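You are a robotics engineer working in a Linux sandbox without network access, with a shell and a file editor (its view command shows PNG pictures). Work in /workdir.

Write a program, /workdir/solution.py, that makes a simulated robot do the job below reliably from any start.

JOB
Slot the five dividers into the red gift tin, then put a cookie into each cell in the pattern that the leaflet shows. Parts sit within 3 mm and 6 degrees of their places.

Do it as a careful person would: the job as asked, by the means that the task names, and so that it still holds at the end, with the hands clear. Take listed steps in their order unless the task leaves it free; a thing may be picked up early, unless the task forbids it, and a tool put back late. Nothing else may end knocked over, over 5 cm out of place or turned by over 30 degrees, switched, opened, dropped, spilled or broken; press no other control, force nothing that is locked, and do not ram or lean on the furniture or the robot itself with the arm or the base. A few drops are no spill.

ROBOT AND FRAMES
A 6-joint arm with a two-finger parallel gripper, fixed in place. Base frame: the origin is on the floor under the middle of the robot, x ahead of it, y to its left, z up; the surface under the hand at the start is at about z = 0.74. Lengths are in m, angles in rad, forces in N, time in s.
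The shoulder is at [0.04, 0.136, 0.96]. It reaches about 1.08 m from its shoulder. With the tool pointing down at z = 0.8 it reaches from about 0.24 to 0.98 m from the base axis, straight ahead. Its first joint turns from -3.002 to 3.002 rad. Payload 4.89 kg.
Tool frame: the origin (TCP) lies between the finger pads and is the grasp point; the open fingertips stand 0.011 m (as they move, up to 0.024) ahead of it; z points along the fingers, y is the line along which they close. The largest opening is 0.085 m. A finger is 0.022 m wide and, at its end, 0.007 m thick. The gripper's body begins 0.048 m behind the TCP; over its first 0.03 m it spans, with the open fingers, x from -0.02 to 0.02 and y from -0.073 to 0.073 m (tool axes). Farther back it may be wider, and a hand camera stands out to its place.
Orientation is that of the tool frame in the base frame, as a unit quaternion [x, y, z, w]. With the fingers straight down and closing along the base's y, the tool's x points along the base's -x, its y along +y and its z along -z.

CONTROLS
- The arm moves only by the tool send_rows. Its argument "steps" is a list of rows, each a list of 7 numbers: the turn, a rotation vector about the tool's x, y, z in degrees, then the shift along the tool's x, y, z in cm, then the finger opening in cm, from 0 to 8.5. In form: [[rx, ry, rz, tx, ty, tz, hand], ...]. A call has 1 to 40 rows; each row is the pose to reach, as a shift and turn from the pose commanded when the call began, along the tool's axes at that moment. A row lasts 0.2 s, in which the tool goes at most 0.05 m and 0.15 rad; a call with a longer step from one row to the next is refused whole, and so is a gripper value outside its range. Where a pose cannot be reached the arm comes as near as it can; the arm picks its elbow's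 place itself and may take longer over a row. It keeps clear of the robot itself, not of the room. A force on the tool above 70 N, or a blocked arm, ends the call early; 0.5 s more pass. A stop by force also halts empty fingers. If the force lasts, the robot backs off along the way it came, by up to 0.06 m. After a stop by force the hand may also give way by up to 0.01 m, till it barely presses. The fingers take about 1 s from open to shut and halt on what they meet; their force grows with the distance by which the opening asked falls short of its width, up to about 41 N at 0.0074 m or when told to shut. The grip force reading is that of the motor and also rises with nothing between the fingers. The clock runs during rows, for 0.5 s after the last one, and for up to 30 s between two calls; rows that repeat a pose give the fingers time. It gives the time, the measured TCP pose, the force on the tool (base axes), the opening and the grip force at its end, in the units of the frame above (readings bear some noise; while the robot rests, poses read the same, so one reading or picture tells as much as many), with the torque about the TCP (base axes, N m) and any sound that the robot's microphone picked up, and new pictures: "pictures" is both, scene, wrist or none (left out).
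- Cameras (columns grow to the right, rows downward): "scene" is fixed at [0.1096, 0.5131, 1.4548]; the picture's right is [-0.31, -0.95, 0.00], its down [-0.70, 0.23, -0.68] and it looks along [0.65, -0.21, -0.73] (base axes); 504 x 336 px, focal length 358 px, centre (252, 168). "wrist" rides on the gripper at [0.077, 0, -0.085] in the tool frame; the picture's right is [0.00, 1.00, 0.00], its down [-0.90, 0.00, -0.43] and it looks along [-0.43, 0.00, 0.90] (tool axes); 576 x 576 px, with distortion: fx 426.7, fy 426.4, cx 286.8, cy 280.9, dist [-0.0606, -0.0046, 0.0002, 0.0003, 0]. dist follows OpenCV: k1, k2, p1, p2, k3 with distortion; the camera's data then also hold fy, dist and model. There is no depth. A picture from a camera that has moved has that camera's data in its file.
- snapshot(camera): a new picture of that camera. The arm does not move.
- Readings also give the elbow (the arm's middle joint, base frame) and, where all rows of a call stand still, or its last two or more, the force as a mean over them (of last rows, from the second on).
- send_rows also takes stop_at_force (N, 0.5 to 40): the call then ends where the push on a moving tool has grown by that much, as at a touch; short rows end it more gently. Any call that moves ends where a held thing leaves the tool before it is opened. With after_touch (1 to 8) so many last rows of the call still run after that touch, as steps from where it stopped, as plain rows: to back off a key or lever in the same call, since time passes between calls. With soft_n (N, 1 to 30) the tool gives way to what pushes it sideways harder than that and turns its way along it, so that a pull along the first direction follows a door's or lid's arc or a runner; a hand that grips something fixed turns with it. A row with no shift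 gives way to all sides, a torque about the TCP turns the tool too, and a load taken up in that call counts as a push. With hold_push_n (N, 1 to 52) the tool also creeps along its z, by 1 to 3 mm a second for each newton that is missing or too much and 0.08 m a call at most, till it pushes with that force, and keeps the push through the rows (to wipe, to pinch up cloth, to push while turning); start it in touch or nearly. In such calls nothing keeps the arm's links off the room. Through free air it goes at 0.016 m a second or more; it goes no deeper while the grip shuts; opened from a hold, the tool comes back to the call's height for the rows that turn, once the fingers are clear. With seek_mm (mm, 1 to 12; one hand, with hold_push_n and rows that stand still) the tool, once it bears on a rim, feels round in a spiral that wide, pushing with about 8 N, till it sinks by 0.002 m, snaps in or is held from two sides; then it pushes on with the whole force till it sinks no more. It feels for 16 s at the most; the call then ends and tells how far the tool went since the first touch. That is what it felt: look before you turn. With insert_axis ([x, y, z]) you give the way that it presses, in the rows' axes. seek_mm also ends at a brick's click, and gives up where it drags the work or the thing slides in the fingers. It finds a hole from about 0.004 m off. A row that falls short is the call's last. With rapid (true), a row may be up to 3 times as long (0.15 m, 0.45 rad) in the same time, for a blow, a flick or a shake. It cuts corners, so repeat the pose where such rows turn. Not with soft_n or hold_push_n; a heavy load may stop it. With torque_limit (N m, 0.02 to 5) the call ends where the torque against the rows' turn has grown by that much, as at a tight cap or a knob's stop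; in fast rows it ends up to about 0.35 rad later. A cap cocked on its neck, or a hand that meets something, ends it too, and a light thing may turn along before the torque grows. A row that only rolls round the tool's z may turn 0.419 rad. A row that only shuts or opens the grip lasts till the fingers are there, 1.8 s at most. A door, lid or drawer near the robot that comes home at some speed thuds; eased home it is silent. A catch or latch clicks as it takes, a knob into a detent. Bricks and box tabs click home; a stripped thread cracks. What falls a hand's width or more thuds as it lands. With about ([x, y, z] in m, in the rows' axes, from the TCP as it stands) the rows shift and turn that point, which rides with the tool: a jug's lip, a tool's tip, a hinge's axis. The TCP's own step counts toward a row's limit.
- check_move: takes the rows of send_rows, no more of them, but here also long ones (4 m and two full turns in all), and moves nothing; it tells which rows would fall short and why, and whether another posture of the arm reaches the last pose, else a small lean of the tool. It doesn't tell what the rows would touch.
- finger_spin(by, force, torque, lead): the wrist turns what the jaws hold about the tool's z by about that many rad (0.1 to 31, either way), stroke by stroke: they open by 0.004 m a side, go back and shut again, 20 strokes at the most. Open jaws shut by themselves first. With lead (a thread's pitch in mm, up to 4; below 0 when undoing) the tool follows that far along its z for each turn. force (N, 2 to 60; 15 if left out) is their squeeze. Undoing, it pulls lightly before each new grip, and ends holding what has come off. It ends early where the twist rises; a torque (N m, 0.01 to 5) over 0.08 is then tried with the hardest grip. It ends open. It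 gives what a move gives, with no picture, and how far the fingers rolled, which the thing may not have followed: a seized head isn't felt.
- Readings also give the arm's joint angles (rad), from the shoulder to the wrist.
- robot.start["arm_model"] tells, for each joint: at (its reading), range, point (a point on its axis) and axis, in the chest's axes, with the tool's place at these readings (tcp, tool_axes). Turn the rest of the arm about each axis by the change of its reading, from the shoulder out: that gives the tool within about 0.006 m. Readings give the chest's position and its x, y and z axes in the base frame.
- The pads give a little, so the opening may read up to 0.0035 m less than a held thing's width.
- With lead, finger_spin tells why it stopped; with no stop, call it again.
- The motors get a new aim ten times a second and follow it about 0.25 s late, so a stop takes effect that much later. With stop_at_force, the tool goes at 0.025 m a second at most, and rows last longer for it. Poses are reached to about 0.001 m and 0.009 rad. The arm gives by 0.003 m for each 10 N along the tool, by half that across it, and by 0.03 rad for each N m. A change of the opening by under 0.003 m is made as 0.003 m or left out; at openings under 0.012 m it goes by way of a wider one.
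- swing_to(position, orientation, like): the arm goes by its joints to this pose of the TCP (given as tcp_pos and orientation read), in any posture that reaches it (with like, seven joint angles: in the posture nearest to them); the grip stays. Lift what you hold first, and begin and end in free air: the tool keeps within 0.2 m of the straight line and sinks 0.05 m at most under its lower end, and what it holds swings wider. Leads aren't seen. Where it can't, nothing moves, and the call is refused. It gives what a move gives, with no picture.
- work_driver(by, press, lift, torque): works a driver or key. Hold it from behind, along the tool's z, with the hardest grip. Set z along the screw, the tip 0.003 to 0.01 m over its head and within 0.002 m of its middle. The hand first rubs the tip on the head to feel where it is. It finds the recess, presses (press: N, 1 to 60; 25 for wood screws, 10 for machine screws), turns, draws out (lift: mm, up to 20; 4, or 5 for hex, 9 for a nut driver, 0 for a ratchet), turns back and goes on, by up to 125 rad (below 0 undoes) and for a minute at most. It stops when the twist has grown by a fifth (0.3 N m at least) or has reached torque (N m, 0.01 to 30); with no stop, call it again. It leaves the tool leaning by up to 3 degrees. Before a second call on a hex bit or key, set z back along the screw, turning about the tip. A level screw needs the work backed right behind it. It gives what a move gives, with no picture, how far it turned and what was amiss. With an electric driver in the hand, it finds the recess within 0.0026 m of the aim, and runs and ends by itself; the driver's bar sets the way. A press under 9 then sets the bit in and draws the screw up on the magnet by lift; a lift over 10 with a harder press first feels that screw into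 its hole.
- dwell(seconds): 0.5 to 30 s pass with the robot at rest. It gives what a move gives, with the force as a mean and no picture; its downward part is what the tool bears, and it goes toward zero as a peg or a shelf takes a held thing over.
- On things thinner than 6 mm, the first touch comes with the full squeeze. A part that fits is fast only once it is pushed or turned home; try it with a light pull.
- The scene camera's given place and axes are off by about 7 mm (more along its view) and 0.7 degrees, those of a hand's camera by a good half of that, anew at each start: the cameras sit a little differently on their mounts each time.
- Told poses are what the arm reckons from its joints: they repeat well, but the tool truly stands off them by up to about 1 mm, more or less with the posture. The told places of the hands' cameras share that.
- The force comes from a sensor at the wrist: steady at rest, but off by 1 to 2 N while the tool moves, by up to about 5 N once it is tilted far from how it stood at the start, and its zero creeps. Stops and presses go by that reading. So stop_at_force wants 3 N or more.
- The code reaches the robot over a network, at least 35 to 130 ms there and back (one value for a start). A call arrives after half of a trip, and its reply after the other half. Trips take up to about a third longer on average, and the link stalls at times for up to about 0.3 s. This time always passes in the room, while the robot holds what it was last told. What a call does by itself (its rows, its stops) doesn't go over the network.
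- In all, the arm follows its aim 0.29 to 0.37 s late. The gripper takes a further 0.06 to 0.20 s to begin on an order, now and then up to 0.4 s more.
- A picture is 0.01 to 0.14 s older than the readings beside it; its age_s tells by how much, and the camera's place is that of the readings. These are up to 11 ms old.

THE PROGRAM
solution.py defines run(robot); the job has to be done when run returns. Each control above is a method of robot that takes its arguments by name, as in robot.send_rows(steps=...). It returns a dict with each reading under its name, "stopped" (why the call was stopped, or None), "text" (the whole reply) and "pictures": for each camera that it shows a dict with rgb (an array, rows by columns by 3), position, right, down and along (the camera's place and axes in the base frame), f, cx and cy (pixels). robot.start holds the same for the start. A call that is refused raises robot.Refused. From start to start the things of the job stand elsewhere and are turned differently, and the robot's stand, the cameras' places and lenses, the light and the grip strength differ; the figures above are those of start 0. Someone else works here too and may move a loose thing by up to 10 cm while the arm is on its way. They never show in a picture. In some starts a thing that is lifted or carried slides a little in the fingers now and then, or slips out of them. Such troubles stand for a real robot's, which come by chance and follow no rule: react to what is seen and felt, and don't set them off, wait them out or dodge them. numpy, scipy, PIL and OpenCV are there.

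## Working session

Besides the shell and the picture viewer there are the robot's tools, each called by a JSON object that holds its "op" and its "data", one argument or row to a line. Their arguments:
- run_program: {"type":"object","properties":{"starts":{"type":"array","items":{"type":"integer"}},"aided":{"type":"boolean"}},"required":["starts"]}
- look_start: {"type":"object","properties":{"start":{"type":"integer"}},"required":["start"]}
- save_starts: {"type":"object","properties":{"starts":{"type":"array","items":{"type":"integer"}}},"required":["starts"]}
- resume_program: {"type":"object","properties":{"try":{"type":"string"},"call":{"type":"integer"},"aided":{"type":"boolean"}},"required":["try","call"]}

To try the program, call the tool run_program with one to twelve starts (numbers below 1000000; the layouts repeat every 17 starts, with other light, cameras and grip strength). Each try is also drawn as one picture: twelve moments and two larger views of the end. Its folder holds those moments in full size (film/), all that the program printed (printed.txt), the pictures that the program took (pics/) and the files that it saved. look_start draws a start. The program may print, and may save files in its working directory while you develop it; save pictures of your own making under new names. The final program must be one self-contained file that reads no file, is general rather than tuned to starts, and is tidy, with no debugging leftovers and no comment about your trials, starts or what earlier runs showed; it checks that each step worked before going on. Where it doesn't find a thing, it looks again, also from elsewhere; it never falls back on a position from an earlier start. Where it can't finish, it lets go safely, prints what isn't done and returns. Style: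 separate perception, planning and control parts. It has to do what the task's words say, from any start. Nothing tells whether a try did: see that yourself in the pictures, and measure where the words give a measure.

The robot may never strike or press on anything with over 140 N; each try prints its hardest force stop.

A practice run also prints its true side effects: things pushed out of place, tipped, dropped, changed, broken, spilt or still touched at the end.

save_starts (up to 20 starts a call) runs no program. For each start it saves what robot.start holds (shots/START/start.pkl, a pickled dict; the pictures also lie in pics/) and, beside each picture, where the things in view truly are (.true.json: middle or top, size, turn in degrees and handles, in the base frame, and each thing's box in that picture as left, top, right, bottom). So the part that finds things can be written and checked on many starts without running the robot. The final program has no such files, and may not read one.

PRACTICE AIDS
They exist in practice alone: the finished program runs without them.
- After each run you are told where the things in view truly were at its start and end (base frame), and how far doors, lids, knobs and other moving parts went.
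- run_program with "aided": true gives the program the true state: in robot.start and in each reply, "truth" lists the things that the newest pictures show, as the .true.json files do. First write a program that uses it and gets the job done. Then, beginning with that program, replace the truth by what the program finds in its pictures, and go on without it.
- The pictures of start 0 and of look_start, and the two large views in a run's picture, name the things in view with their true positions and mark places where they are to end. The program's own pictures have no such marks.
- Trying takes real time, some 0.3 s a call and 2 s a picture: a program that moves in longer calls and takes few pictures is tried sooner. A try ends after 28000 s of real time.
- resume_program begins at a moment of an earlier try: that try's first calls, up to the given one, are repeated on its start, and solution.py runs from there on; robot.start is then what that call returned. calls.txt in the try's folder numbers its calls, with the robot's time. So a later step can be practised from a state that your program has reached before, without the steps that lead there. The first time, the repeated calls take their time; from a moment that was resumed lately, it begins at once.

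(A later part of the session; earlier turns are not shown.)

```bash
cd /workdir && cat src/c_plan.py
```

```text
# ======================================================================================
# Planning
# ======================================================================================

FINGER_HALF_WIDTH = 0.011
DIVIDER_OPEN, DIVIDER_FREE = 0.020, 0.014
COOKIE_OPEN, COOKIE_SHUT, COOKIE_FREE = 0.042, 0.027, 0.036   # shut just enough: cookies are brittle
LOW_SIDE = 0.004                 # leaning fingers meet a cookie this far toward their lower corner
TRAVEL_Z = TABLE_Z + 0.10        # the TCP's least height on its way from one thing to another
LEANS = np.radians([0, 5, -5, 9, -9, 14, -14, 20, -20, 26, -26, 32])
HEADINGS = np.radians(np.arange(0, 360, 15))
QUARTERS = np.radians([0, 90, 180, 270])
# Outer points of the camera, the gripper's body and the wrist, in the tool's axes.
HAND = np.array([(0.10, 0.03, -0.085), (0.10, -0.03, -0.085),
                 *product((-0.03, 0.03), (-0.075, 0.075), [-0.05]),
                 *product((-0.06, 0.06), (-0.06, 0.06), [-0.2])])


class Space:
    """Where the tool may go: within the arm's reach, and clear of the leaflet."""

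    def __init__(self, start):
        model = start["arm_model"]
        point, axis = np.array(model["point"]), np.array(model["axis"])
        self.shoulder = at_height(point[0], 0.0) + start["chest position"]
        self.side = (point[5] - point[0]) @ axis[1]
        self.wrist = abs((point[6] - point[5]) @ axis[5])
        self.hand = (model["tcp"] - point[5]) @ axis[6]
        links = [point[3] - point[1], point[4] - point[3]]
        self.length = sum(np.linalg.norm(np.cross(link, axis[1])) for link in links)
        self.roll_limit = model["range"][6][1]
        self.leaflet = None

    def azimuth(self, pose):
        """The direction of the arm's plane at this pose."""
        x, y, _ = pose.p - self.hand * pose.R[:, 2] - self.shoulder
        return np.arctan2(y, x) - np.arcsin(min(1.0, self.side / np.hypot(x, y)))

    def roll(self, pose):
        """The heading from the arm's plane, 0 to 2 pi: the last joint can't pass these ends."""
        return (pose.heading - self.azimuth(pose)) % (2 * np.pi)

    def swing(self, a, b):
        """The change of heading from a to b, the way round that the last joint allows."""
        return self.roll(b) - self.roll(a) + self.azimuth(b) - self.azimuth(a)

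    def spare(self, pose):
        """How much farther the arm could stretch, and how much farther its last joint could turn."""
        x, _, z = pose.R.T
        normal = unit(self.azimuth(pose) + np.pi / 2)
        outward = np.cross(z, normal)
        outward /= np.linalg.norm(outward)
        forearm_end = pose.p - self.hand * z - self.wrist * outward - self.side * normal
        return (self.length - np.linalg.norm(forearm_end - self.shoulder),
                self.roll_limit - np.arccos(np.clip(-x @ outward, -1, 1)))

    def clearance(self, pose):
        """The distance from the hand to the leaflet's sheet, which leans away from the reader."""
        if self.leaflet is None:
            return np.inf
        points = pose.p + HAND @ pose.R.T
        u, v = self.leaflet.local(points)
        before = (points[:, 2] - PANEL_Z) * np.sin(LEAFLET_LEAN) - v * np.cos(LEAFLET_LEAN)
        beside = np.maximum(u - 0.09, -0.39 - u)
        return np.hypot(before.clip(0), beside.clip(0)).min()

    def allows(self, *poses, margin=0.008):
        return all(stretch > margin and twist > 15 * margin and self.clearance(pose) > 0.025 + margin
                   for pose in poses for stretch, twist in [self.spare(pose)])

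    def line(self, a, b, step):
        """Poses from a to b, at most a step and a row's turn apart."""
        swing = self.swing(a, b)
        count = np.ceil(max(np.linalg.norm(b.p - a.p) / step, np.hypot(swing, b.lean - a.lean) / 0.13, 1))
        return [Pose(a.p + t * (b.p - a.p), a.heading + t * swing, a.lean + t * (b.lean - a.lean))
                for t in np.arange(1, count + 1) / count]

    def drawn_in(self, pose):
        """The pose, drawn toward the robot as far as its reach and the leaflet require."""
        inward = -at_height(pose.p, 0) / apart(pose.p, 0)
        for _ in range(60):
            if self.spare(pose)[0] > 0.003 and self.clearance(pose) > 0.025:
                break
            pose = pose.shifted(0.003 * inward)
        return pose

    def route(self, a, b):
        """Poses that lead from a up, across and down to b."""
        over_a, over_b = (pose.raised(max(0.0, TRAVEL_Z - pose.p[2])) for pose in (a, b))
        return [over_a, *map(self.drawn_in, self.line(over_a, over_b, 0.033)), b]


@dataclass(frozen=True)
class Hold:
    """How the fingers hold a part: their lean, and where their tips are from the part's own point."""
    lean: float
    along: float
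    above: float
    tips: float          # how far the tips stand ahead of the TCP

    def pose(self, point, heading):
        above = self.above + FINGER_HALF_WIDTH * abs(np.sin(self.lean))
        pose = Pose(point + self.along * unit(heading) + above * UP, heading, self.lean)
        return pose.shifted(-self.tips * pose.R[:, 2])

    def on(self, edge, heading):
        """The pose on a divider with this top edge, the way round that is nearest to the heading."""
        return self.pose(edge.p, heading + wrap(edge.angle - heading, np.pi))


def seat_of(divider, tin):
    """Where the divider's top edge belongs."""
    return Place(at_height(tin.at(divider.in_tin), GRID_Z), tin.angle + divider.turn)


def cell_of(index, tin):
    return Place(at_height(tin.at(*CELLS[index]), FLOOR_Z), tin.angle)


def over_cell(index, tin):
    """Where a cookie's foot is when the fingertips that hold it stand just above the dividers."""
    return at_height(cell_of(index, tin).p, GRID_Z - 0.001)


class Planner:
    """Chooses poses to look from, to grip and to let go."""

    def __init__(self, space, camera):
        self.space, self.camera = space, camera

    def strain(self, pose):
        """A cost for leaning, for coming near the leaflet and for turning the last joint far."""
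        return (4 * abs(pose.lean) + 10 * max(0.0, 0.07 - self.space.clearance(pose))
                + 0.05 * abs(self.space.roll(pose) - np.pi))

    def look_down(self, target, distance, heading, lean=0.0, keep=0.2, sights=(5, 13, 21)):
        """A pose whose camera sees the target from as near overhead as can be, close to the heading."""
        options = []
        for turned, leaned, sight in product(np.radians(np.arange(-180, 180, 20)), LEANS, np.radians(sights)):
            pose = Pose(target, heading + turned, leaned)
            pose = pose.shifted(-pose.R @ (self.camera.mount + distance * np.array([-np.sin(sight), 0, np.cos(sight)])))
            cost = abs(leaned - sight) + keep * abs(turned) + 0.5 * abs(leaned - lean)
            options.append((cost, pose.raised(max(0.0, TRAVEL_Z - 0.01 - pose.p[2]))))
        for _, pose in sorted(options, key=lambda option: option[0]):
            if self.space.allows(pose):
                return pose
        raise Setback("there is no place to look from")

    def calibration_poses(self, tin):
        """Poses that see the tin from several sides and distances, and in several parts of the picture."""
        outward = self.space.azimuth(Pose(tin.p, 0.0))
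        return [self.look_down(Place(tin.p, outward + roll).at(0, aside), distance, outward + roll, keep=1.5,
                               sights=(18, 26, 34))
                for roll, distance, aside in ((5.3, 0.22, 0.05), (4.2, 0.18, -0.04), (3.1, 0.28, 0.0),
                                              (2.1, 0.18, 0.04), (1.0, 0.22, -0.05))]

    def vantage(self, near, gap, serves):
        """The pose nearest to this one, turned alike, whose camera serves the purpose."""
        shifts = np.array(list(product(np.arange(-6, 5) * 0.02, np.arange(-3, 4) * 0.02, np.arange(8) * 0.02)))
        for u, v, up in shifts[np.argsort(np.linalg.norm(shifts * (1, 1.5, 1), axis=1))]:
            pose = near.shifted(u * unit(near.heading) + v * unit(near.heading + np.pi / 2) + up * UP)
            if serves(self.camera.at(pose.p, pose.R, gap)) and self.space.allows(pose):
                return pose
        raise Setback("there is no place to look from")

    def look_at_tin(self, near, tin):
        points, sides = rim_points(tin)
        return self.vantage(near, 0.0, lambda camera: fixes_tin(sides[camera.shows(points, 30)], 1.6))

    def look_at_divider(self, near, gap, edge, length):
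        ends = edge.at(np.array([-1, 1]) * (length / 2 + 0.014))
        return self.vantage(near, gap, lambda camera: camera.shows(ends, 5).all())

    def move_divider(self, divider, edge, tin):
        """The hold, and the poses in the rack and in the tin. A short one is held beside the crossing."""
        seat, options = seat_of(divider, tin), []
        offsets = (0.0,) if divider.length == LONG else (-0.02, 0.02)
        for lean, along, first, second in product(LEANS, offsets, (0, np.pi), (0, np.pi)):
            hold = Hold(lean, along, -0.014, 0.024)
            take, put = hold.pose(edge.p, edge.angle + first), hold.pose(seat.p, seat.angle + second)
            if self.space.allows(take, take.raised(0.06), put, put.raised(0.06)):
                cost = self.strain(take) + self.strain(put) + 0.1 * abs(self.space.swing(take, put)) + 10 * along
                options.append((cost, hold, take, put))
        if not options:
            raise Setback(f"the {divider.name} can't be brought to its place")
        return min(options, key=lambda option: option[0])[1:]

    def finger_room(self, cookie, heading, others, tin):
        """How far the open fingers round this cookie stay from other cookies and from the tin."""
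        fingers = Place(cookie.p, heading).at(np.array([[-0.012], [0.0], [0.012]]), np.array([-0.034, -0.021, 0.021, 0.034]))
        u, v = tin.local(fingers)
        return min([np.maximum(abs(u) - RIM[0], abs(v) - RIM[1]).min() - BEAD] + [
            np.linalg.norm(fingers - other.p, axis=-1).min() - COOKIE_RADIUS for other in others])

    def move_cookie(self, cookie, others, index, tin, tried):
        """The hold, and the poses at the cookie and over its cell. Poses that were tried in vain are avoided."""
        points, _ = rim_points(tin)
        take_costs = [100 * max(0.0, 0.008 - self.finger_room(cookie, heading, others, tin)) + sum(
            2 * np.cos(heading - pose.heading) ** 2 for pose in tried if apart(pose.p, cookie.p) < 0.02)
            for heading in HEADINGS]
        options = []
        for lean in LEANS:
            if options and min(option[0] for option in options) < 8 * abs(lean):
                break
            hold = Hold(lean, LOW_SIDE * np.sign(lean), 0.003, 0.022)
            takes = [(cost + self.strain(take), take) for heading, cost in zip(HEADINGS, take_costs)
                     for take in [hold.pose(cookie.p, heading)] if self.space.allows(take, take.raised(0.07))]
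            for heading in tin.angle + QUARTERS:
                put = hold.pose(over_cell(index, tin), heading)
                if self.space.allows(put, put.raised(0.04)):
                    rim_in_view = self.camera.at(put.p, put.R, 0.0).shows(points).sum()
                    cost = self.strain(put) + 0.4 * max(0.0, 1 - rim_in_view / 70)
                    options += [(cost + more + 0.1 * abs(self.space.swing(take, put)), hold, take, put)
                                for more, take in takes]
        if not options:
            raise Setback(f"the {cookie.kind.name} can't be brought to its cell")
        return min(options, key=lambda option: option[0])[1:]

    def touch_cookie(self, cookie, cell, near):
        """The pose at which the shut fingers touch the top of a cookie in its cell."""
        top = cell.p + 0.8 * (cookie.p - cell.p) + cookie.kind.height * UP
        poses = [Hold(lean, LOW_SIDE * np.sign(lean), 0.0, 0.024).pose(top, heading)
                 for lean, heading in product(LEANS, cell.angle + QUARTERS)]
        poses = [pose for pose in poses if self.space.allows(pose, pose.raised(0.02), margin=0.004)]
        if not poses:
            raise Setback(f"the {cookie.kind.name} can't be reached in its cell")
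        return min(poses, key=lambda pose: self.strain(pose) + 0.1 * abs(self.space.swing(near, pose)))
```

```bash
cd /workdir && cat src/d_act.py
```

```text
# ======================================================================================
# Control: the arm
# ======================================================================================

class Arm:
    """Moves the tool through poses in the base frame, keeping track of the pose last commanded."""

    def __init__(self, robot, space):
        self.robot, self.space = robot, space
        self.read(robot.start)
        self.aim_p, self.aim_R = self.p, self.R
        self.readings = 1            # how many readings the commanded pose has been checked against
        self.opening = 0.085

    def read(self, reply):
        self.reply = reply
        self.p = np.array(reply["tcp_pos"])
        self.R = Rotation.from_quat(reply["orientation"]).as_matrix()

    @property
    def pose(self):
        x, y, _ = self.aim_R.T
        return Pose(self.aim_p, np.arctan2(y[1], y[0]) + np.pi / 2, np.arcsin(x[2]))

    def send(self, path, **options):
        """One call through these poses. Gives the reason why it was stopped, if it was."""
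        rows = [[*np.degrees(turn_of(self.aim_R.T @ pose.R)), *(100 * self.aim_R.T @ (pose.p - self.aim_p)),
                 100 * self.opening] for pose in path]
        before, end = self.pose, path[-1]
        self.read(self.robot.send_rows(steps=np.array(rows).tolist(), **options))
        if self.reply["stopped"]:
            passed = [pose for a, b in zip([before] + path, path) for pose in self.space.line(a, b, 0.0005)]
            end = min(passed, key=lambda pose: np.linalg.norm(pose.p - self.p) + 0.05 * np.linalg.norm(pose.R - self.R))
            self.readings = 0
        miss_p, miss_R = self.p - end.p, turn_of(self.R @ end.R.T)
        if "stop_at_force" in options:
            gain = 0.0
        else:
            astray = np.linalg.norm(miss_p) > 0.003 or np.linalg.norm(miss_R) > 0.03
            self.readings = 1 if astray else min(self.readings + 1, 5)
            gain = 1 / self.readings
        self.aim_p, self.aim_R = end.p + gain * miss_p, turn(gain * miss_R) @ end.R
        return self.reply["stopped"]

    def move(self, *goals, step=0.036, opening=None, pictures=None):
        """Go through the goals in free air and come to rest."""
        self.opening = self.opening if opening is None else opening
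        path = [self.pose]
        for goal in goals:
            path += self.space.line(path[-1], goal, step)
        path = path[1:] + path[-1:]
        while path:
            part, path = path[:38], path[38:]
            if self.send(part, **({"pictures": pictures} if pictures and not path else {})):
                raise Setback(self.reply["stopped"])

    def travel(self, goal, **options):
        self.move(*self.space.route(self.pose, goal), **options)

    def rise(self):
        self.move(self.pose.raised(max(0.0, TRAVEL_Z - self.aim_p[2])), step=0.012)

    def feel(self, goal, force, step=0.005):
        """Go slowly toward the goal, till the push grows by this force. Gives the height left to go."""
        self.send(self.space.line(self.pose, goal, step), stop_at_force=force)
        return self.p[2] - goal.p[2]

    def grip(self, opening):
        """Move the fingers alone. Gives the opening that they reach."""
        self.opening = opening
        self.read(self.robot.send_rows(steps=[[0, 0, 0, 0, 0, 0, 100 * opening]] * 3))
        return self.reply["opening"]


# ======================================================================================
# Control: the job
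# ======================================================================================

TRIES = 5
CENTRED, TOLERANCE = 0.0015, 0.003    # how near its place a part is brought, and how near it has to be


@dataclass(frozen=True, eq=False)
class Load:
    """What the fingers hold."""
    taken: Pose
    width: float         # the least opening that shows it is there
    free: float          # an opening that frees it
    push: float          # the force with which it is set down


class Job:
    def __init__(self, robot):
        self.robot = robot
        self.space = Space(robot.start)
        self.camera = HandCamera(robot.start)
        self.plan = Planner(self.space, self.camera)
        self.arm = Arm(robot, self.space)
        self.load = None
        self.pattern = self.tin = self.rack = self.tray = None
        self.cookies, self.tried = [], []
        self.dividers_left, self.cells_left = list(DIVIDERS), list(range(len(CELLS)))

    # ---------------------------------------------------------------- looking

    def view(self):
        """The wrist picture of the last move."""
        reply = self.arm.reply
        return View(self.camera.of(reply, 0.0 if self.load else reply["opening"]))

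    def look(self, pose, **options):
        self.arm.travel(pose, pictures="wrist", **options)
        return self.view()

    def scene(self):
        return View(Camera.told(self.robot.snapshot(camera="scene")["pictures"]["scene"]))

    def overviews(self):
        """Pictures of the whole table: the fixed camera's, then more as the arm moves aside."""
        scene = self.scene()
        yield scene
        for turned in (0.0, 0.35, -0.35, 0.8, -0.8):
            bearing = np.arctan2(scene.middle[1], scene.middle[0]) + turned
            yield self.look(Pose(at_height(0.6 * unit(bearing), TABLE_Z + 0.33), bearing + np.pi))
            yield self.scene()

    def search(self, find, name):
        for view in self.overviews():
            found = find(view)
            if found is not None:
                return found
        raise Setback(f"the {name} was not found")

    def survey(self):
        leaflet = self.search(find_leaflet, "leaflet's pattern")
        self.pattern, self.space.leaflet = leaflet.pattern, leaflet.place
        self.rack = self.search(find_rack, "rack")
        self.tray = self.search(find_tray, "tray of cookies")

    def calibrate(self):
        """Find the tin, and from it how the hand's camera sits."""
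        tin = self.search(find_tin, "tin")
        poses, replies = self.plan.calibration_poses(tin), []
        for pose in poses:
            self.arm.travel(pose, opening=0.085, pictures="wrist")
            replies.append(self.arm.reply)
        closer = (find_tin(View(self.camera.of(reply, 0.085)), tin.p, 0.25) for reply in replies[2:])
        self.tin = self.camera.calibrate(replies, next(filter(None, closer), tin))
        if self.tin is None:
            raise Setback("the pictures of the tin don't agree")

    def locate_rack(self):
        view = self.look(self.plan.look_down(self.rack.p, 0.28, self.rack.angle + np.pi / 2), opening=0.085)
        rack = find_rack(view, self.rack.p, 0.22)
        if rack is None or apart(rack.p, self.rack.p) > 0.05:
            self.rack = self.search(find_rack, "rack")
            raise Setback("the rack was not where it had been seen")
        self.rack = rack

    def track_tin(self, view):
        """Update the tin's place from this picture. Tells if the rim is there, and if that fixes it fully."""
        tin, fixed = fit_tin(view, self.tin)
        self.tin = tin or self.tin
        return tin is not None, fixed

    def sight_tin(self, near):
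        """Measure the tin afresh from close to the pose that near() gives; seek it if it has gone."""
        for attempt in range(TRIES):
            view = self.look(self.plan.look_at_tin(near().raised(0.02 * (attempt % 2)), self.tin))
            if self.track_tin(view)[1]:
                return
            if attempt % 2 == 0:
                tin = self.search(lambda view: find_tin(view, self.tin.p, 0.3), "tin")
                view = self.look(self.plan.look_down(tin.p, 0.27, self.arm.pose.heading, keep=0.05))
                tin = find_tin(view, tin.p, 0.25) or tin
                self.tin = Place(tin.p, self.tin.angle + wrap(tin.angle - self.tin.angle, np.pi))
                self.track_tin(view)
        raise Setback("the tin's rim was not made out")

    def approach_tin(self, goal, hover):
        """Bring the tool to goal(), a pose that depends on the tin's place, and see that the tin has stayed."""
        for _ in range(TRIES):
            self.sight_tin(lambda: goal().raised(hover))
            aim = goal()
            if not self.space.allows(aim, margin=0.002):
                break
            self.arm.travel(aim.raised(0.012))
            self.arm.move(aim, step=0.006, pictures="wrist")
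            if self.track_tin(self.view())[0] and apart(goal().p, aim.p) < 0.0015:
                return
        raise Setback("the tin was not where the hand could meet it")

    # ---------------------------------------------------------------- holding

    def holds(self):
        return self.load is not None and self.arm.reply["opening"] > self.load.width

    def take(self, load, shut, name):
        self.load = load
        self.arm.grip(shut)
        if not self.holds():
            raise Setback(f"the fingers missed the {name}")

    def release(self):
        self.arm.grip(self.load.free)
        self.load = None

    def let_go(self):
        """Put back what the fingers hold, and rise."""
        if self.holds():
            self.arm.rise()
            self.arm.travel(self.load.taken.raised(0.035))
            self.arm.feel(self.load.taken.raised(-0.002), self.load.push, step=0.003)
        if self.load:
            self.release()
        self.arm.rise()

    def persist(self, step, *arguments):
        """Do a step, again if need be. False if it would not work."""
        for attempt in range(TRIES):
            try:
                if attempt or self.load:
                    self.let_go()
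                step(*arguments)
                return True
            except Setback as setback:
                print("Setback:", setback)
        return False

    # ---------------------------------------------------------------- dividers

    def sight_divider(self, divider):
        """Measure the divider in the rack from above, and choose how to move it."""
        edge = Place(at_height(self.rack.at(divider.in_rack), RACK_Z), self.rack.angle + np.pi / 2)
        hold, take, put = self.plan.move_divider(divider, edge, self.tin)
        for attempt in range(3):
            near = hold.on(edge, take.heading).raised(0.05 + 0.015 * attempt)
            view = self.look(self.plan.look_at_divider(near, DIVIDER_OPEN, edge, divider.length), opening=DIVIDER_OPEN)
            guess, found = edge, fit_divider(view, edge, divider.length)
            edge = found or edge
            if found and abs(guess.local(found.p)[1]) < 0.003:
                return hold, hold.on(edge, take.heading), put
        raise Setback(f"the {divider.name} was not seen in the rack")

    def grip_divider(self, divider, pose, taken):
        self.arm.travel(pose.raised(0.022), opening=DIVIDER_OPEN)
        if self.arm.feel(pose, 8) > 0.003:
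            raise Setback(f"the fingers met something at the {divider.name}")
        self.take(Load(taken, 0.0013, DIVIDER_FREE, 10), 0.0, divider.name)

    def in_line(self, divider, near):
        """Whether the divider is seen standing in its slots."""
        for height in (0.0, 0.03, 0.06):
            view = self.look(self.space.drawn_in(near.raised(height)), opening=DIVIDER_OPEN)
            self.track_tin(view)
            seat = seat_of(divider, self.tin)
            edge = fit_top_edge(view, seat, divider.length)
            if edge and abs(seat.local(edge.at(np.array([-0.5, 0.5]) * divider.length))[1]).max() < TOLERANCE:
                return True
        return False

    def press_home(self, pose):
        """Press on a divider's top edge with shut fingers. Gives how high it still stands."""
        self.arm.rise()
        self.arm.move(pose.raised(0.018), opening=0.0)
        return self.arm.feel(pose.raised(-0.008), 12) - 0.008

    def slot_in(self, divider):
        hold, take, put = self.sight_divider(divider)
        self.grip_divider(divider, take, take)
        self.arm.move(take.raised(0.03), step=0.01)

        def seated(hold=hold):
            return hold.on(seat_of(divider, self.tin), put.heading)

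        self.approach_tin(lambda: seated().raised(0.042), 0.02)
        high = self.arm.feel(seated().raised(-0.01), 10) - 0.01
        if high > 0.007 or not self.holds():
            raise Setback(f"the {divider.name} stuck {1000 * high:.0f} mm short of its seat")
        self.release()
        if abs(high) > 0.0015:
            high = self.press_home(seated(replace(hold, along=0.0, above=0.0)))
        if high > TOLERANCE or not self.in_line(divider, seated().raised(0.06)):
            self.grip_divider(divider, seated().raised(max(high, 0.0)), take)
            raise Setback(f"the {divider.name} did not go home")
        self.dividers_left.remove(divider)

    # ---------------------------------------------------------------- cookies

    def note_cookies(self, view, around, half):
        """Replace what is known of the cookies in this picture by what it shows."""
        seen = [cookie for cookie in find_cookies(view, around, half) if self.may_lie_at(cookie.p)]
        self.cookies = seen + [cookie for cookie in self.cookies if not (
            any(apart(cookie.p, other.p) < 0.025 for other in seen)
            or apart(cookie.p, around) < half - 0.03 and view.camera.shows(cookie.p + ring([0.03], 8)).all())]

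    def may_lie_at(self, point):
        """Whether a loose cookie can be at this point: not in the tin, nor printed on the leaflet."""
        u, v = self.tin.local(point)
        right, back = self.space.leaflet.local(point)
        return (abs(u) > RIM[0] or abs(v) > RIM[1]) and not (-0.39 < right < 0.09 and back > -0.02)

    def known(self, kind):
        return [cookie for cookie in self.cookies if cookie.kind is kind]

    def seek_cookies(self, kind, around):
        """Look from higher up, then over the whole table, till a cookie of this kind is seen."""
        for centre in (around, self.tray):
            if not self.known(kind):
                view = self.look(self.plan.look_down(centre, 0.33, self.arm.pose.heading, sights=(18, 26)), opening=0.085)
                self.note_cookies(view, centre, 0.25)
        if not self.known(kind):
            self.cookies += self.search(lambda view: [
                cookie for cookie in find_cookies(view, self.tray, 0.45, 0.95, 0.2)
                if cookie.kind is kind and self.may_lie_at(cookie.p)] or None, kind.name)

    def choose_cookie(self, index):
        """Of the cookies of the right kind, the one that is as far out among them as the cell among its like."""
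        kind, cell = self.pattern[index], cell_of(index, self.tin)
        nearer = sum(apart(cell_of(other, self.tin).p, 0) < apart(cell.p, 0)
                     for other in self.cells_left if self.pattern[other] is kind)
        cookies = sorted(self.known(kind), key=lambda cookie: apart(cookie.p, 0))
        return cookies[min(nearer, len(cookies) - 1)]

    def sight_cookie(self, index):
        """Measure a cookie for this cell from close above, and choose how to move it."""
        kind, around = self.pattern[index], self.tray

        def moves(cookie):
            others = [other for other in self.cookies if other is not cookie]
            return self.plan.move_cookie(cookie, others, index, self.tin, self.tried)

        for _ in range(TRIES):
            self.seek_cookies(kind, around)
            guess = self.choose_cookie(index)
            around, (_, take, _) = guess.p, moves(guess)
            pose = self.plan.look_down(around + kind.waist * UP, 0.17, take.heading, take.lean)
            self.note_cookies(self.look(pose, opening=COOKIE_OPEN), around, 0.15)
            for cookie in self.known(kind):
                if cookie is not guess and apart(cookie.p, around) < 0.015:
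                    return cookie, *moves(cookie)
            self.cookies = [cookie for cookie in self.cookies if cookie is not guess]
        raise Setback(f"no {kind.name} was seen from close by")

    def grip_cookie(self, cookie, take):
        name, again = cookie.kind.name, any(apart(pose.p, take.p) < 0.015 for pose in self.tried)
        self.tried.append(take)
        if not lies_still(self.look(take.raised(0.028)), cookie) and not again:
            raise Setback(f"the {name} is no longer where it was seen")
        if self.arm.feel(take, 5) > 0.002:
            raise Setback(f"the fingers met something at the {name}")
        self.cookies.remove(cookie)
        self.take(Load(take, COOKIE_SHUT + 0.0007, COOKIE_FREE, 4), COOKIE_SHUT, name)

    def sight_cell(self, index):
        """The cookie in this cell, measured from as near overhead as can be; None if it isn't seen."""
        kind = self.pattern[index]
        for distance, turned in ((0.17, 0.0), (0.21, 0.8), (0.25, -0.8)):
            now, target = self.arm.pose, cell_of(index, self.tin).p + kind.waist * UP
            view = self.look(self.plan.look_down(target, distance, now.heading + turned, now.lean))
            if self.track_tin(view)[1]:
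                cookie = cookie_in_cell(view, cell_of(index, self.tin), kind)
                if cookie:
                    return cookie
        return None

    def fill(self, index):
        cookie, hold, take, put = self.sight_cookie(index)
        self.grip_cookie(cookie, take)
        self.arm.move(take.raised(0.02), step=0.01)
        self.approach_tin(lambda: hold.pose(over_cell(index, self.tin), put.heading), 0.04)
        if not self.holds():
            raise Setback(f"the {cookie.kind.name} has left the fingers")
        self.release()

    def nudge(self, cookie, cell):
        """Press lightly on the cookie's top with shut fingers, and slide it to the middle of its cell."""
        pose = self.plan.touch_cookie(cookie, cell, self.arm.pose)
        self.arm.travel(pose.raised(GRID_Z + 0.005 - FLOOR_Z - cookie.kind.height), opening=0.0)
        if self.arm.feel(pose.raised(-0.008), 3, step=0.002) < 0.010:
            pressed = self.arm.pose.raised(-0.001)
            self.arm.feel(pressed, 8)
            self.arm.feel(pressed.shifted(cell.p - cookie.p), 8, step=0.001)
        self.arm.rise()

    def centre(self, index):
        """See that the cookie has landed in its cell, and bring it to the middle."""
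        for allowed in (CENTRED, CENTRED, 1.5 * CENTRED, 1.5 * CENTRED, np.inf):
            cookie, cell = self.sight_cell(index), cell_of(index, self.tin)
            if cookie is None:
                raise Setback(f"the {self.pattern[index].name} is not seen in its cell")
            print(cookie.kind.name[:2], *np.round(1000 * np.array(cell.local(cookie.p)), 1), end="; ")
            if apart(cookie.p, cell.p) < allowed:
                break
            self.nudge(cookie, cell)
        if apart(cookie.p, cell.p) < TOLERANCE:
            self.cells_left.remove(index)

    # ---------------------------------------------------------------- the whole

    def work(self):
        if not all(self.persist(step) for step in (self.survey, self.calibrate, self.locate_rack)):
            return
        if not all(self.persist(self.slot_in, divider) for divider in DIVIDERS):
            return
        for index in range(len(CELLS)):
            if self.persist(self.fill, index):
                self.persist(self.centre, index)

    def withdraw(self):
        self.let_go()
        pose = self.arm.pose
        inward = -at_height(pose.p, 0) / apart(pose.p, 0)
        self.arm.travel(self.space.drawn_in(Pose(at_height(pose.p, TABLE_Z + 0.25) + 0.1 * inward, pose.heading)))

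    def undone(self):
        return [divider.name for divider in self.dividers_left] + [f"cell {index + 1}" for index in self.cells_left]


def run(robot):
    job = Job(robot)
    for step in (job.work, job.withdraw):
        try:
            step()
        except (Setback, robot.Refused) as error:
            print("Stopped:", error)
    print("Not done: " + ", ".join(job.undone()) if job.undone() else "The dividers and the cookies are in place.")
```

```bash
cd /workdir && ./build.sh dev && cat dev/rec.py dev/env.py dev/score.py dev/events.py dev/calls.py dev/mkexp.sh && ls runs | tail -12
```

```text
import pickle as _pk, sys as _sys
class _Rec:
    def __init__(s,r):
        s._r=r; s.Refused=r.Refused; s.start=r.start; s.log=[('start',{},s._slim(r.start),'',{})]
    def _slim(s,d):
        e=dict(d); e.pop('text',None)
        if e.get('pictures'): e['pictures']={k:{a:b for a,b in v.items() if a!='rgb'} for k,v in e['pictures'].items()}
        return e
    def __getattr__(s,n):
        f=getattr(s._r,n)
        def g(**k):
            fr=_sys._getframe(1); names=[]; job=None; path=None
            while fr and fr.f_code.co_name!='run':
                names.append(fr.f_code.co_name)
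                if fr.f_code.co_name=='send': path=fr.f_locals['path']
                if isinstance(fr.f_locals.get('self'),Job): job=fr.f_locals['self']
                fr=fr.f_back
            st={}
            if job:
                st=dict(err=job.camera.error.copy(),tin=job.tin and (job.tin.p,job.tin.angle),goal=path and (path[-1].p,path[-1].heading,path[-1].lean),
                        cookies=[(c.kind.name,c.p) for c in job.cookies],nd=len(job.dividers_left),cells=list(job.cells_left),load=job.load is not None)
            d=f(**k); s.log.append((n,k,s._slim(d),'/'.join(x for x in names[::-1] if x not in('work','persist','<genexpr>','send')),st)); return d
        return g
_run=run
def run(robot):
    r=_Rec(robot)
    try:
        _run(r)
        if 'truth' in robot.start: r.snapshot(camera='scene')
    finally: _pk.dump(r.log,open('log.pkl','wb'))
import sys; sys.path.insert(0,'/workdir/dev')
from lg import *
exec(''.join(open(f'/workdir/src/{f}.py').read() for f in ('a_base','b_see','c_plan','d_act')))
def camof(L,e):
    hc=HandCamera(full(L[0][2])); hc.error=e[4]['err'].copy(); return hc
def viewof(L,e,gap=None):
    d=full(e[2]); return View(camof(L,e).of(d,(0.0 if e[4].get('load') else d['opening']) if gap is None else gap))
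from score import track
def truecookie(T,p):
    c=min([t for t in T if 'cookie' in t['name'] or 'tart' in t['name']],key=lambda t:apart(np.array(t['centre']),p)); return c
def kindof(name): return [k for k in KINDS if k.name==name][0]
def crop(v,p,half=70,sc=2):
    x,y=v.camera.pixels(p); M=np.float32([[sc,0,sc*(half-x)],[0,sc,sc*(half-y)]])
    return cv2.warpAffine(v.camera.lens['rgb'],M,(2*half*sc,2*half*sc),flags=cv2.INTER_CUBIC)
"""usage: score.py RUNPREFIX... ; final errors of the parts from the truth logged in aided runs"""
import sys,glob,pickle,numpy as np
def track(L):
    """the true state of all things after each entry"""
    from scipy.optimize import linear_sum_assignment as lsa
    cur=[dict(t) for t in L[0][2]['truth']]; out=[]
    for e in L:
        T=e[2].get('truth') or []; cur=list(cur); tcp=e[2].get('tcp_pos')
        for n in {t['name'] for t in T}:
            new=[t for t in T if t['name']==n]; idx=[i for i,t in enumerate(cur) if t['name']==n]
            while len(idx)<len(new): cur.append(new[len(idx)]); idx.append(len(cur)-1)
            if len(new)==len(idx):
                for i,t in zip(idx,new): cur[i]=t
            else:
                C=np.array([[np.linalg.norm(np.subtract(t['centre'],cur[i]['centre'])) for i in idx] for t in new])
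                C=np.where(C<0.004,C,1+0.1*C-0.5*np.array([cur[i]['centre'][2]>0.765 for i in idx]))
                for a,b in zip(*lsa(C)): cur[idx[b]]=new[a]
        out.append(cur)
    return out
def final(L): return track(L)[-1]
def score(run):
    L=pickle.load(open(run+'/log.pkl','rb')); T=final(L)
    tin=[t for t in T if t['name']=='gift tin'][0]; st=[e[4] for e in L if e[4] and e[4].get('tin')][-1]
    a=np.radians(tin['yaw']); b=st['tin'][1]; d=(b-a+np.pi/2)%np.pi-np.pi/2
    a=b if abs(d)<np.radians(0.6) else b-d
    R=np.array([[np.cos(a),np.sin(a)],[-np.sin(a),np.cos(a)]]); c=np.array(tin['centre'][:2])
    t0=[t for t in L[0][2]['truth'] if t['name']=='gift tin'][0]
    dv=[];ck={}
    for t in T:
        u,v=R@(np.array(t['centre'][:2])-c)*1000; z=t['centre'][2]*1000
        if t['name']=='long divider': dv.append((np.hypot(u,v),z-759,t['tilt']))
        elif t['name']=='short divider': dv.append((np.hypot(min(abs(u-k) for k in(-66,-22,22,66)),v),z-759,t['tilt']))
        elif t['name']!='gift tin':
            col=int(np.clip(round(u/44),-2,2)); row=1 if v>0 else -1
            ck[(0 if row>0 else 5)+col+2 if abs(v)<47 and abs(u)<113 else 10+len(ck)]=(t['name'][:3],u-44*col,v-22.4*row,t['tilt'],t['foot_top_z'][0])
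    dv=np.array(dv); errs=[np.hypot(x[1],x[2]) for x in ck.values()]
    pat=''.join(ck[i][0][:2] if i in ck else '__' for i in range(10))
    print(run[5:],'t',int(L[-2][2].get('time_s',0)),'tin %.0f'%(1000*np.linalg.norm(c-t0['centre'][:2])),'div %.1f dz %.0f tilt %.0f'%(dv[:,0].max(),abs(dv[:,1]).max(),dv[:,2].max()),'PAT OK' if pat=='snstchpapipipachstsn' else pat,
          'ck',' '.join(('%.1f'%np.hypot(ck[i][1],ck[i][2]))+('*' if np.hypot(ck[i][1],ck[i][2])>3 else '')+('T%d'%ck[i][3] if ck[i][3]>3 else '') for i in sorted(ck)))
    return ck
if __name__=='__main__':
    for p in sys.argv[1:]:
        for run in sorted(glob.glob(f'runs/{p}*'),key=lambda r:int(r.split('start')[1])): score(run)
import sys,glob,pickle,numpy as np
from scipy.spatial.transform import Rotation as Rot
sys.path.insert(0,'/workdir/dev')
from score import track
for p in sys.argv[1:]:
  for run in sorted(glob.glob(f'runs/{p}*'),key=lambda r:int(r.split('start')[1])):
    L=pickle.load(open(run+'/log.pkl','rb')); ref=None; prevT=None; prevtcp=None
    for i,e in enumerate(L):
        d=e[2]
        if 'tcp_pos' not in d: continue
        p=np.array(d['tcp_pos']); R=Rot.from_quat(d['orientation']).as_matrix(); T=[t for t in d['truth'] if not any(n in t['name'] for n in('sheet','lid','insert','leaflet'))]
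        if e[4].get('load') and 'release' not in e[3]:
            t=min([t for t in T if 'tin' not in t['name']] or [None],key=lambda t:t and np.linalg.norm(np.array(t['centre'])-p-0.02*R[:,2]))
            if t:
                rel=R.T@(np.array(t['centre'])-p)*1000
                if ref is None: ref=(rel,t['tilt'],t['name'])
                elif t['name']==ref[2] and (np.linalg.norm(rel-ref[0])>2.2 or abs(t['tilt']-ref[1])>2): print(run[5:],i,'SLIDE',t['name'],e[3][-30:],(rel-ref[0]).round(1),'tilt',t['tilt']); ref=(rel,t['tilt'],t['name'])
        else: ref=None
        if prevT and not e[4].get('load'):
            for t in T:
                a=[x for x in prevT if x['name']==t['name']]; b=[x for x in T if x['name']==t['name']]
                if len(a)==len(b):
                    o=a[b.index(t)]; dd=np.linalg.norm(np.subtract(t['centre'],o['centre']))
                    if dd>0.006 and o['centre'][2]<0.765: print(run[5:],i,'MOVED',t['name'],e[3][-30:],'%.0f mm'%(1000*dd),'tcp before',(1000*(prevtcp-o['centre'])).round(0),'after',(1000*(p-o['centre'])).round(0))
        prevT,prevtcp=T,p
import sys,pickle,numpy as np
run=sys.argv[1]; a,b=int(sys.argv[2]),int(sys.argv[3])
L=pickle.load(open(f'runs/{run}/log.pkl','rb'))
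for i,e in enumerate(L):
    if a<=i<=b:
        d=e[2]; g=e[4].get('goal') if e[4] else None
        print(i,e[3][-40:],'p',np.round(1000*np.array(d.get('tcp_pos',[0,0,0])),1),'goal',g and (np.round(1000*g[0],1),round(np.degrees(g[1])),round(np.degrees(g[2]))),'op %.1f'%(1000*d.get('opening',0)),'F',np.round(d.get('wrist_force',[0,0,0]),1),'n',len(e[1].get('steps',[])),(d.get('stopped') or '')[:60])
cd /workdir; cat src/a_base.py src/b_see.py src/c_plan.py src/d_act.py > solution.py; echo "$2" >> solution.py; cat dev/$1 >> solution.py; python3 -m py_compile solution.py
024_start14
024_start16
024_start8
025_start2
026_start2
027_start2
028_start18
028_start19
028_start20
028_start21
028_start22
028_start23
```

{"op": "run_program", "data": {
  "starts": [19,25,28,31],
  "aided": true
}}

```text
start 19: the program ran to its end; ended at 403 s after 182 calls; force stops 0; side effects: none; picture: runs/029_start19/film.png
truly, at the start (base frame, m): gift tin middle [0.734, 0.407, 0.752], turned -130.0 degrees; long divider middle [1.005, 0.181, 0.761], turned 45.0 degrees; short divider middle [0.909, 0.277, 0.761], turned 45.0 degrees; short divider middle [0.933, 0.253, 0.761], turned 45.0 degrees; short divider middle [0.957, 0.229, 0.761], turned 45.0 degrees; short divider middle [0.981, 0.205, 0.761], turned 45.0 degrees; pineapple tart middle [0.587, 0.576, 0.755], turned -115.0 degrees; pineapple tart middle [0.627, 0.532, 0.755], turned -146.0 degrees; pandan cookie middle [0.667, 0.647, 0.752], turned 51.0 degrees; pandan cookie middle [0.709, 0.602, 0.752], turned 6.0 degrees; chocolate cashew cookie middle [0.508, 0.504, 0.754], turned 104.0 degrees; chocolate cashew cookie middle [0.549, 0.46, 0.754], turned -162.0 degrees; strawberry cookie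 middle [0.627, 0.611, 0.752], turned 76.0 degrees; strawberry cookie middle [0.669, 0.567, 0.752], turned -129.0 degrees; snow cookie middle [0.548, 0.541, 0.754], turned 121.0 degrees; snow cookie middle [0.587, 0.493, 0.754], turned -11.0 degrees
truly, at the end (base frame, m): gift tin middle [0.734, 0.407, 0.752], turned -130.0 degrees; long divider middle [0.734, 0.407, 0.759], turned 50.0 degrees; short divider middle [0.692, 0.356, 0.759], turned 140.0 degrees; short divider middle [0.719, 0.39, 0.759], turned 140.0 degrees; short divider middle [0.748, 0.424, 0.759], turned 140.0 degrees; short divider middle [0.776, 0.457, 0.759], turned 140.0 degrees; pineapple tart middle [0.695, 0.326, 0.755], turned -160.0 degrees; pineapple tart middle [0.773, 0.488, 0.755], turned -139.0 degrees; pandan cookie middle [0.723, 0.359, 0.752], turned 51.0 degrees; pandan cookie middle [0.745, 0.454, 0.752], turned 13.0 degrees; chocolate cashew cookie middle [0.717, 0.421, 0.754], turned 113.0 degrees; chocolate cashew cookie middle [0.751, 0.393, 0.754], turned -163.0 degrees; strawberry cookie middle [0.689, 0.388, 0.752], turned 78.0 degrees; strawberry cookie middle [0.779, 0.427, 0.752], turned -128.0 degrees; snow cookie middle [0.807, 0.46, 0.754], turned 127.0 degrees; snow cookie middle [0.66, 0.354, 0.754], turned -12.0 degrees
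sn -0.8 0.0; st -0.4 0.4; ch -1.2 0.8; pa -0.8 -0.0; pi -0.0 0.4; pi 0.8 0.0; pa -2.4 -0.4; pa 1.2 -0.0; ch 0.0 0.0; st 0.4 0.4; sn -1.2 1.2; sn -0.4 0.8; The dividers and the cookies are in place.

start 25: the program ran to its end; ended at 538 s after 225 calls; force stops 0; side effects: none; picture: runs/029_start25/film.png
truly, at the start (base frame, m): gift tin middle [0.868, 0.425, 0.752], turned -44.0 degrees; long divider middle [0.899, 0.216, 0.761], turned 45.0 degrees; short divider middle [0.803, 0.312, 0.761], turned 45.0 degrees; short divider middle [0.827, 0.288, 0.761], turned 45.0 degrees; short divider middle [0.851, 0.264, 0.761], turned 45.0 degrees; short divider middle [0.875, 0.24, 0.761], turned 45.0 degrees; pineapple tart middle [0.522, 0.546, 0.755], turned -92.0 degrees; pineapple tart middle [0.577, 0.522, 0.755], turned -123.0 degrees; pandan cookie middle [0.567, 0.643, 0.752], turned 74.0 degrees; pandan cookie middle [0.624, 0.619, 0.752], turned 29.0 degrees; chocolate cashew cookie middle [0.478, 0.449, 0.754], turned 127.0 degrees; chocolate cashew cookie middle [0.533, 0.424, 0.754], turned -139.0 degrees; strawberry cookie middle [0.545, 0.594, 0.752], turned 99.0 degrees; strawberry cookie middle [0.601, 0.571, 0.752], turned -106.0 degrees; snow cookie middle [0.501, 0.499, 0.754], turned 144.0 degrees; snow cookie middle [0.555, 0.47, 0.754], turned 13.0 degrees
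truly, at the end (base frame, m): gift tin middle [0.865, 0.427, 0.752], turned -43.0 degrees; long divider middle [0.865, 0.427, 0.759], turned -43.0 degrees; short divider middle [0.849, 0.442, 0.759], turned 47.0 degrees; short divider middle [0.817, 0.472, 0.759], turned 47.0 degrees; pineapple tart middle [0.786, 0.471, 0.755], turned -91.0 degrees; pandan cookie middle [0.818, 0.44, 0.752], turned 79.0 degrees; strawberry cookie middle [0.849, 0.473, 0.752], turned -101.0 degrees; snow cookie middle [0.818, 0.503, 0.754], turned 144.0 degrees; cookie sheet middle [0.551, 0.534, 0.744], turned -25.0 degrees; leaflet middle [0.846, 0.734, 0.873], turned -39.0 degrees; knobbed lid middle [0.448, 0.787, 0.753], turned -45.0 degrees
sn -0.8 0.4; st -1.6 -0.4; st 0.8 -0.0; ch -3.2 -0.4; ch 0.4 0.4; pa -0.4 0.4; pi 0.0 0.4; Setback: the pineapple tart is no longer where it was seen
pi -0.4 -1.6; pi -0.8 -1.6; pi -1.2 -2.4; pi -1.2 -2.4; pi -1.2 -2.4; pa 0.0 0.0; ch -2.0 -1.2; ch 0.8 -0.0; st -2.4 0.0; st -0.4 0.0; sn -0.0 -0.8; The dividers and the cookies are in place.

start 28: the program ran to its end; ended at 431 s after 208 calls; force stops 0; side effects: none; picture: runs/029_start28/film.png
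truly, at the start (base frame, m): gift tin middle [0.683, 0.581, 0.752], turned 36.0 degrees; long divider middle [0.899, 0.287, 0.761], turned 45.0 degrees; short divider middle [0.802, 0.383, 0.761], turned 45.0 degrees; short divider middle [0.826, 0.359, 0.761], turned 45.0 degrees; short divider middle [0.851, 0.335, 0.761], turned 45.0 degrees; short divider middle [0.875, 0.311, 0.761], turned 45.0 degrees; pineapple tart middle [0.541, 0.729, 0.755], turned -122.0 degrees; pineapple tart middle [0.576, 0.68, 0.755], turned -153.0 degrees; pandan cookie middle [0.629, 0.79, 0.752], turned 44.0 degrees; pandan cookie middle [0.666, 0.74, 0.752], turned -1.0 degrees; chocolate cashew cookie middle [0.454, 0.667, 0.754], turned 97.0 degrees; chocolate cashew cookie middle [0.489, 0.618, 0.754], turned -169.0 degrees; strawberry cookie middle [0.585, 0.759, 0.752], turned 69.0 degrees; strawberry cookie middle [0.622, 0.71, 0.752], turned -136.0 degrees; snow cookie middle [0.499, 0.699, 0.754], turned 114.0 degrees; snow cookie middle [0.531, 0.647, 0.754], turned -18.0 degrees
truly, at the end (base frame, m): gift tin middle [0.683, 0.581, 0.752], turned 36.0 degrees; long divider middle [0.683, 0.581, 0.759], turned 36.0 degrees; short divider middle [0.629, 0.542, 0.759], turned 126.0 degrees; short divider middle [0.665, 0.568, 0.759], turned 126.0 degrees; short divider middle [0.701, 0.594, 0.759], turned 126.0 degrees; short divider middle [0.737, 0.619, 0.759], turned 126.0 degrees; pineapple tart middle [0.741, 0.651, 0.755], turned -133.0 degrees; pineapple tart middle [0.624, 0.512, 0.755], turned -163.0 degrees; pandan cookie middle [0.706, 0.625, 0.752], turned 38.0 degrees; pandan cookie middle [0.66, 0.537, 0.752], turned -11.0 degrees; chocolate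 cashew cookie middle [0.671, 0.6, 0.754], turned 96.0 degrees; chocolate cashew cookie middle [0.696, 0.564, 0.754], turned -171.0 degrees; strawberry cookie middle [0.731, 0.589, 0.752], turned 67.0 degrees; strawberry cookie middle [0.634, 0.574, 0.752], turned -141.0 degrees; snow cookie middle [0.767, 0.615, 0.754], turned 103.0 degrees; snow cookie middle [0.599, 0.547, 0.754], turned -21.0 degrees
sn -1.2 -0.4; st -1.6 0.4; st -0.4 0.4; ch -2.0 -0.8; ch 0.0 -0.4; pa -0.4 -0.4; pi -0.4 2.0; pi 0.4 0.8; pi -0.8 2.4; pi -0.4 -0.0; pa -1.2 -0.4; ch 0.0 0.0; st -0.8 0.8; sn -0.4 1.6; sn 0.0 0.0; The dividers and the cookies are in place.

start 31: the program ran to its end; ended at 430 s after 201 calls; force stops 0; side effects: none; picture: runs/029_start31/film.png
truly, at the start (base frame, m): gift tin middle [0.759, 0.518, 0.752], turned 77.0 degrees; long divider middle [0.934, 0.251, 0.761], turned 45.0 degrees; short divider middle [0.838, 0.348, 0.761], turned 45.0 degrees; short divider middle [0.862, 0.323, 0.761], turned 45.0 degrees; short divider middle [0.886, 0.299, 0.761], turned 45.0 degrees; short divider middle [0.91, 0.275, 0.761], turned 45.0 degrees; pineapple tart middle [0.544, 0.652, 0.755], turned -120.0 degrees; pineapple tart middle [0.581, 0.606, 0.755], turned -150.0 degrees; pandan cookie middle [0.629, 0.717, 0.752], turned 46.0 degrees; pandan cookie middle [0.668, 0.669, 0.752], turned 1.0 degrees; chocolate cashew cookie middle [0.46, 0.587, 0.754], turned 99.0 degrees; chocolate cashew cookie middle [0.497, 0.539, 0.754], turned -167.0 degrees; strawberry cookie middle [0.587, 0.684, 0.752], turned 72.0 degrees; strawberry cookie middle [0.626, 0.638, 0.752], turned -134.0 degrees; snow cookie middle [0.503, 0.621, 0.754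], turned 117.0 degrees; snow cookie middle [0.538, 0.57, 0.754], turned -15.0 degrees
truly, at the end (base frame, m): gift tin middle [0.759, 0.518, 0.752], turned 77.0 degrees; long divider middle [0.759, 0.518, 0.759], turned 77.0 degrees; short divider middle [0.744, 0.454, 0.759], turned -13.0 degrees; short divider middle [0.754, 0.496, 0.759], turned -13.0 degrees; short divider middle [0.764, 0.54, 0.759], turned -13.0 degrees; short divider middle [0.774, 0.583, 0.759], turned -13.0 degrees; pineapple tart middle [0.757, 0.608, 0.755], turned -112.0 degrees; pineapple tart middle [0.761, 0.427, 0.755], turned -149.0 degrees; pandan cookie middle [0.747, 0.566, 0.752], turned 46.0 degrees; pandan cookie middle [0.77, 0.47, 0.752], turned 3.0 degrees; chocolate cashew cookie middle [0.78, 0.514, 0.754], turned 109.0 degrees; chocolate cashew cookie middle [0.737, 0.523, 0.754], turned -161.0 degrees; strawberry cookie middle [0.79, 0.556, 0.752], turned 76.0 degrees; strawberry cookie middle [0.727, 0.481, 0.752], turned -136.0 degrees; snow cookie middle [0.801, 0.599, 0.754], turned 108.0 degrees; snow cookie middle [0.718, 0.438, 0.754], turned -28.0 degrees
sn 0.0 -0.8; st -1.2 0.4; ch -0.8 0.4; pa -0.4 0.4; pi -0.8 6.8; pi -0.0 0.4; pi -2.0 -0.4; pi 0.0 0.0; pa -1.6 0.8; pa 2.0 -0.0; pa 0.0 1.2; ch 0.4 0.8; st -0.8 0.4; Setback: the snow cookie is no longer where it was seen
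sn 0.8 0.4; The dividers and the cookies are in place.
```

```bash
cd /workdir && python3 dev/score.py 029 && python3 dev/events.py 029 && python3 dev/chk.py 029 2>&1 | tail -30
```

```text
029_start19 t 403 tin 0 div 0.8 dz 0 tilt 0 PAT OK ck 0.2 0.5 0.5 1.1 0.9 0.9 0.3 0.5 1.0 0.9 168.6*
029_start25 t 537 tin 4 div 0.9 dz 0 tilt 0 PAT OK ck 0.5 0.9 0.5 0.8 0.6 2.5 0.6 0.7 0.9 2.0 242.8* 462.5* 232.5*
029_start28 t 431 tin 0 div 0.6 dz 0 tilt 0 PAT OK ck 1.0 0.5 1.3 0.4 0.6 0.8 0.4 1.2 1.0 1.0 150.6*
029_start31 t 430 tin 0 div 0.8 dz 0 tilt 0 PAT OK ck 1.1 0.7 0.2 0.3 0.9 0.4 0.7 1.4 1.0 0.5 169.5*
029_start25 133 MOVED pineapple tart l/grip_cookie/look/travel/move 62 mm tcp before [48. 48. 81.] after [-2. -2. 44.]
029_start28 16 SLIDE long divider tin/sight_tin/look/travel/move [ 0.  -0.4  3.5] tilt 0
029_start28 30 SLIDE short divider tin/sight_tin/look/travel/move [-0.7  0.4  2.9] tilt 4
029_start28 33 SLIDE short divider slot_in/feel [ 1.6 -0.1 -1.4] tilt 0
029_start28 78 SLIDE snow cookie tin/sight_tin/look/travel/move [ 0.2 -0.3 -4.3] tilt 0
029_start31 113 SLIDE pineapple tart fill/approach_tin/travel/move [ 0.2  0.6 -0.1] tilt 3
029_start31 120 MOVED pineapple tart centre/nudge/feel 6 mm tcp before [ 3. -1. 35.] after [10. -2. 35.]
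029_start31 185 MOVED snow cookie l/grip_cookie/look/travel/move 87 mm tcp before [18. 66. 79.] after [-2. -2. 45.]
029_start19 rack 1.3,0.7 -0.0,0.9 0.0,0.6 -0.2,0.3 -0.1,0.6 | line 0.3 0.4 0.7 0.2 0.3 | cell FFFFFFFpFFFFF
029_start25 rack 0.9,0.4 0.2,1.2 0.5,1.1 0.4,1.0 0.6,0.9 | line 0.3 0.8 0.8 0.5 1.0 | cell FFpFFppFFFFFFFFFFpFFFF
029_start28 rack 0.3,0.9 0.8,0.4 0.8,0.3 0.2,0.7 -0.3,1.0 | line 0.4 0.0 0.3 0.2 0.5 | cell FFpFFpFFFFFFFpFFFF
029_start31 rack 0.7,0.9 -0.4,1.0 0.3,1.6 0.2,1.2 0.7,1.6 | line 0.1 0.4 1.1 0.3 0.8 | cell FFFFFFFFFpFpFpFFF
```

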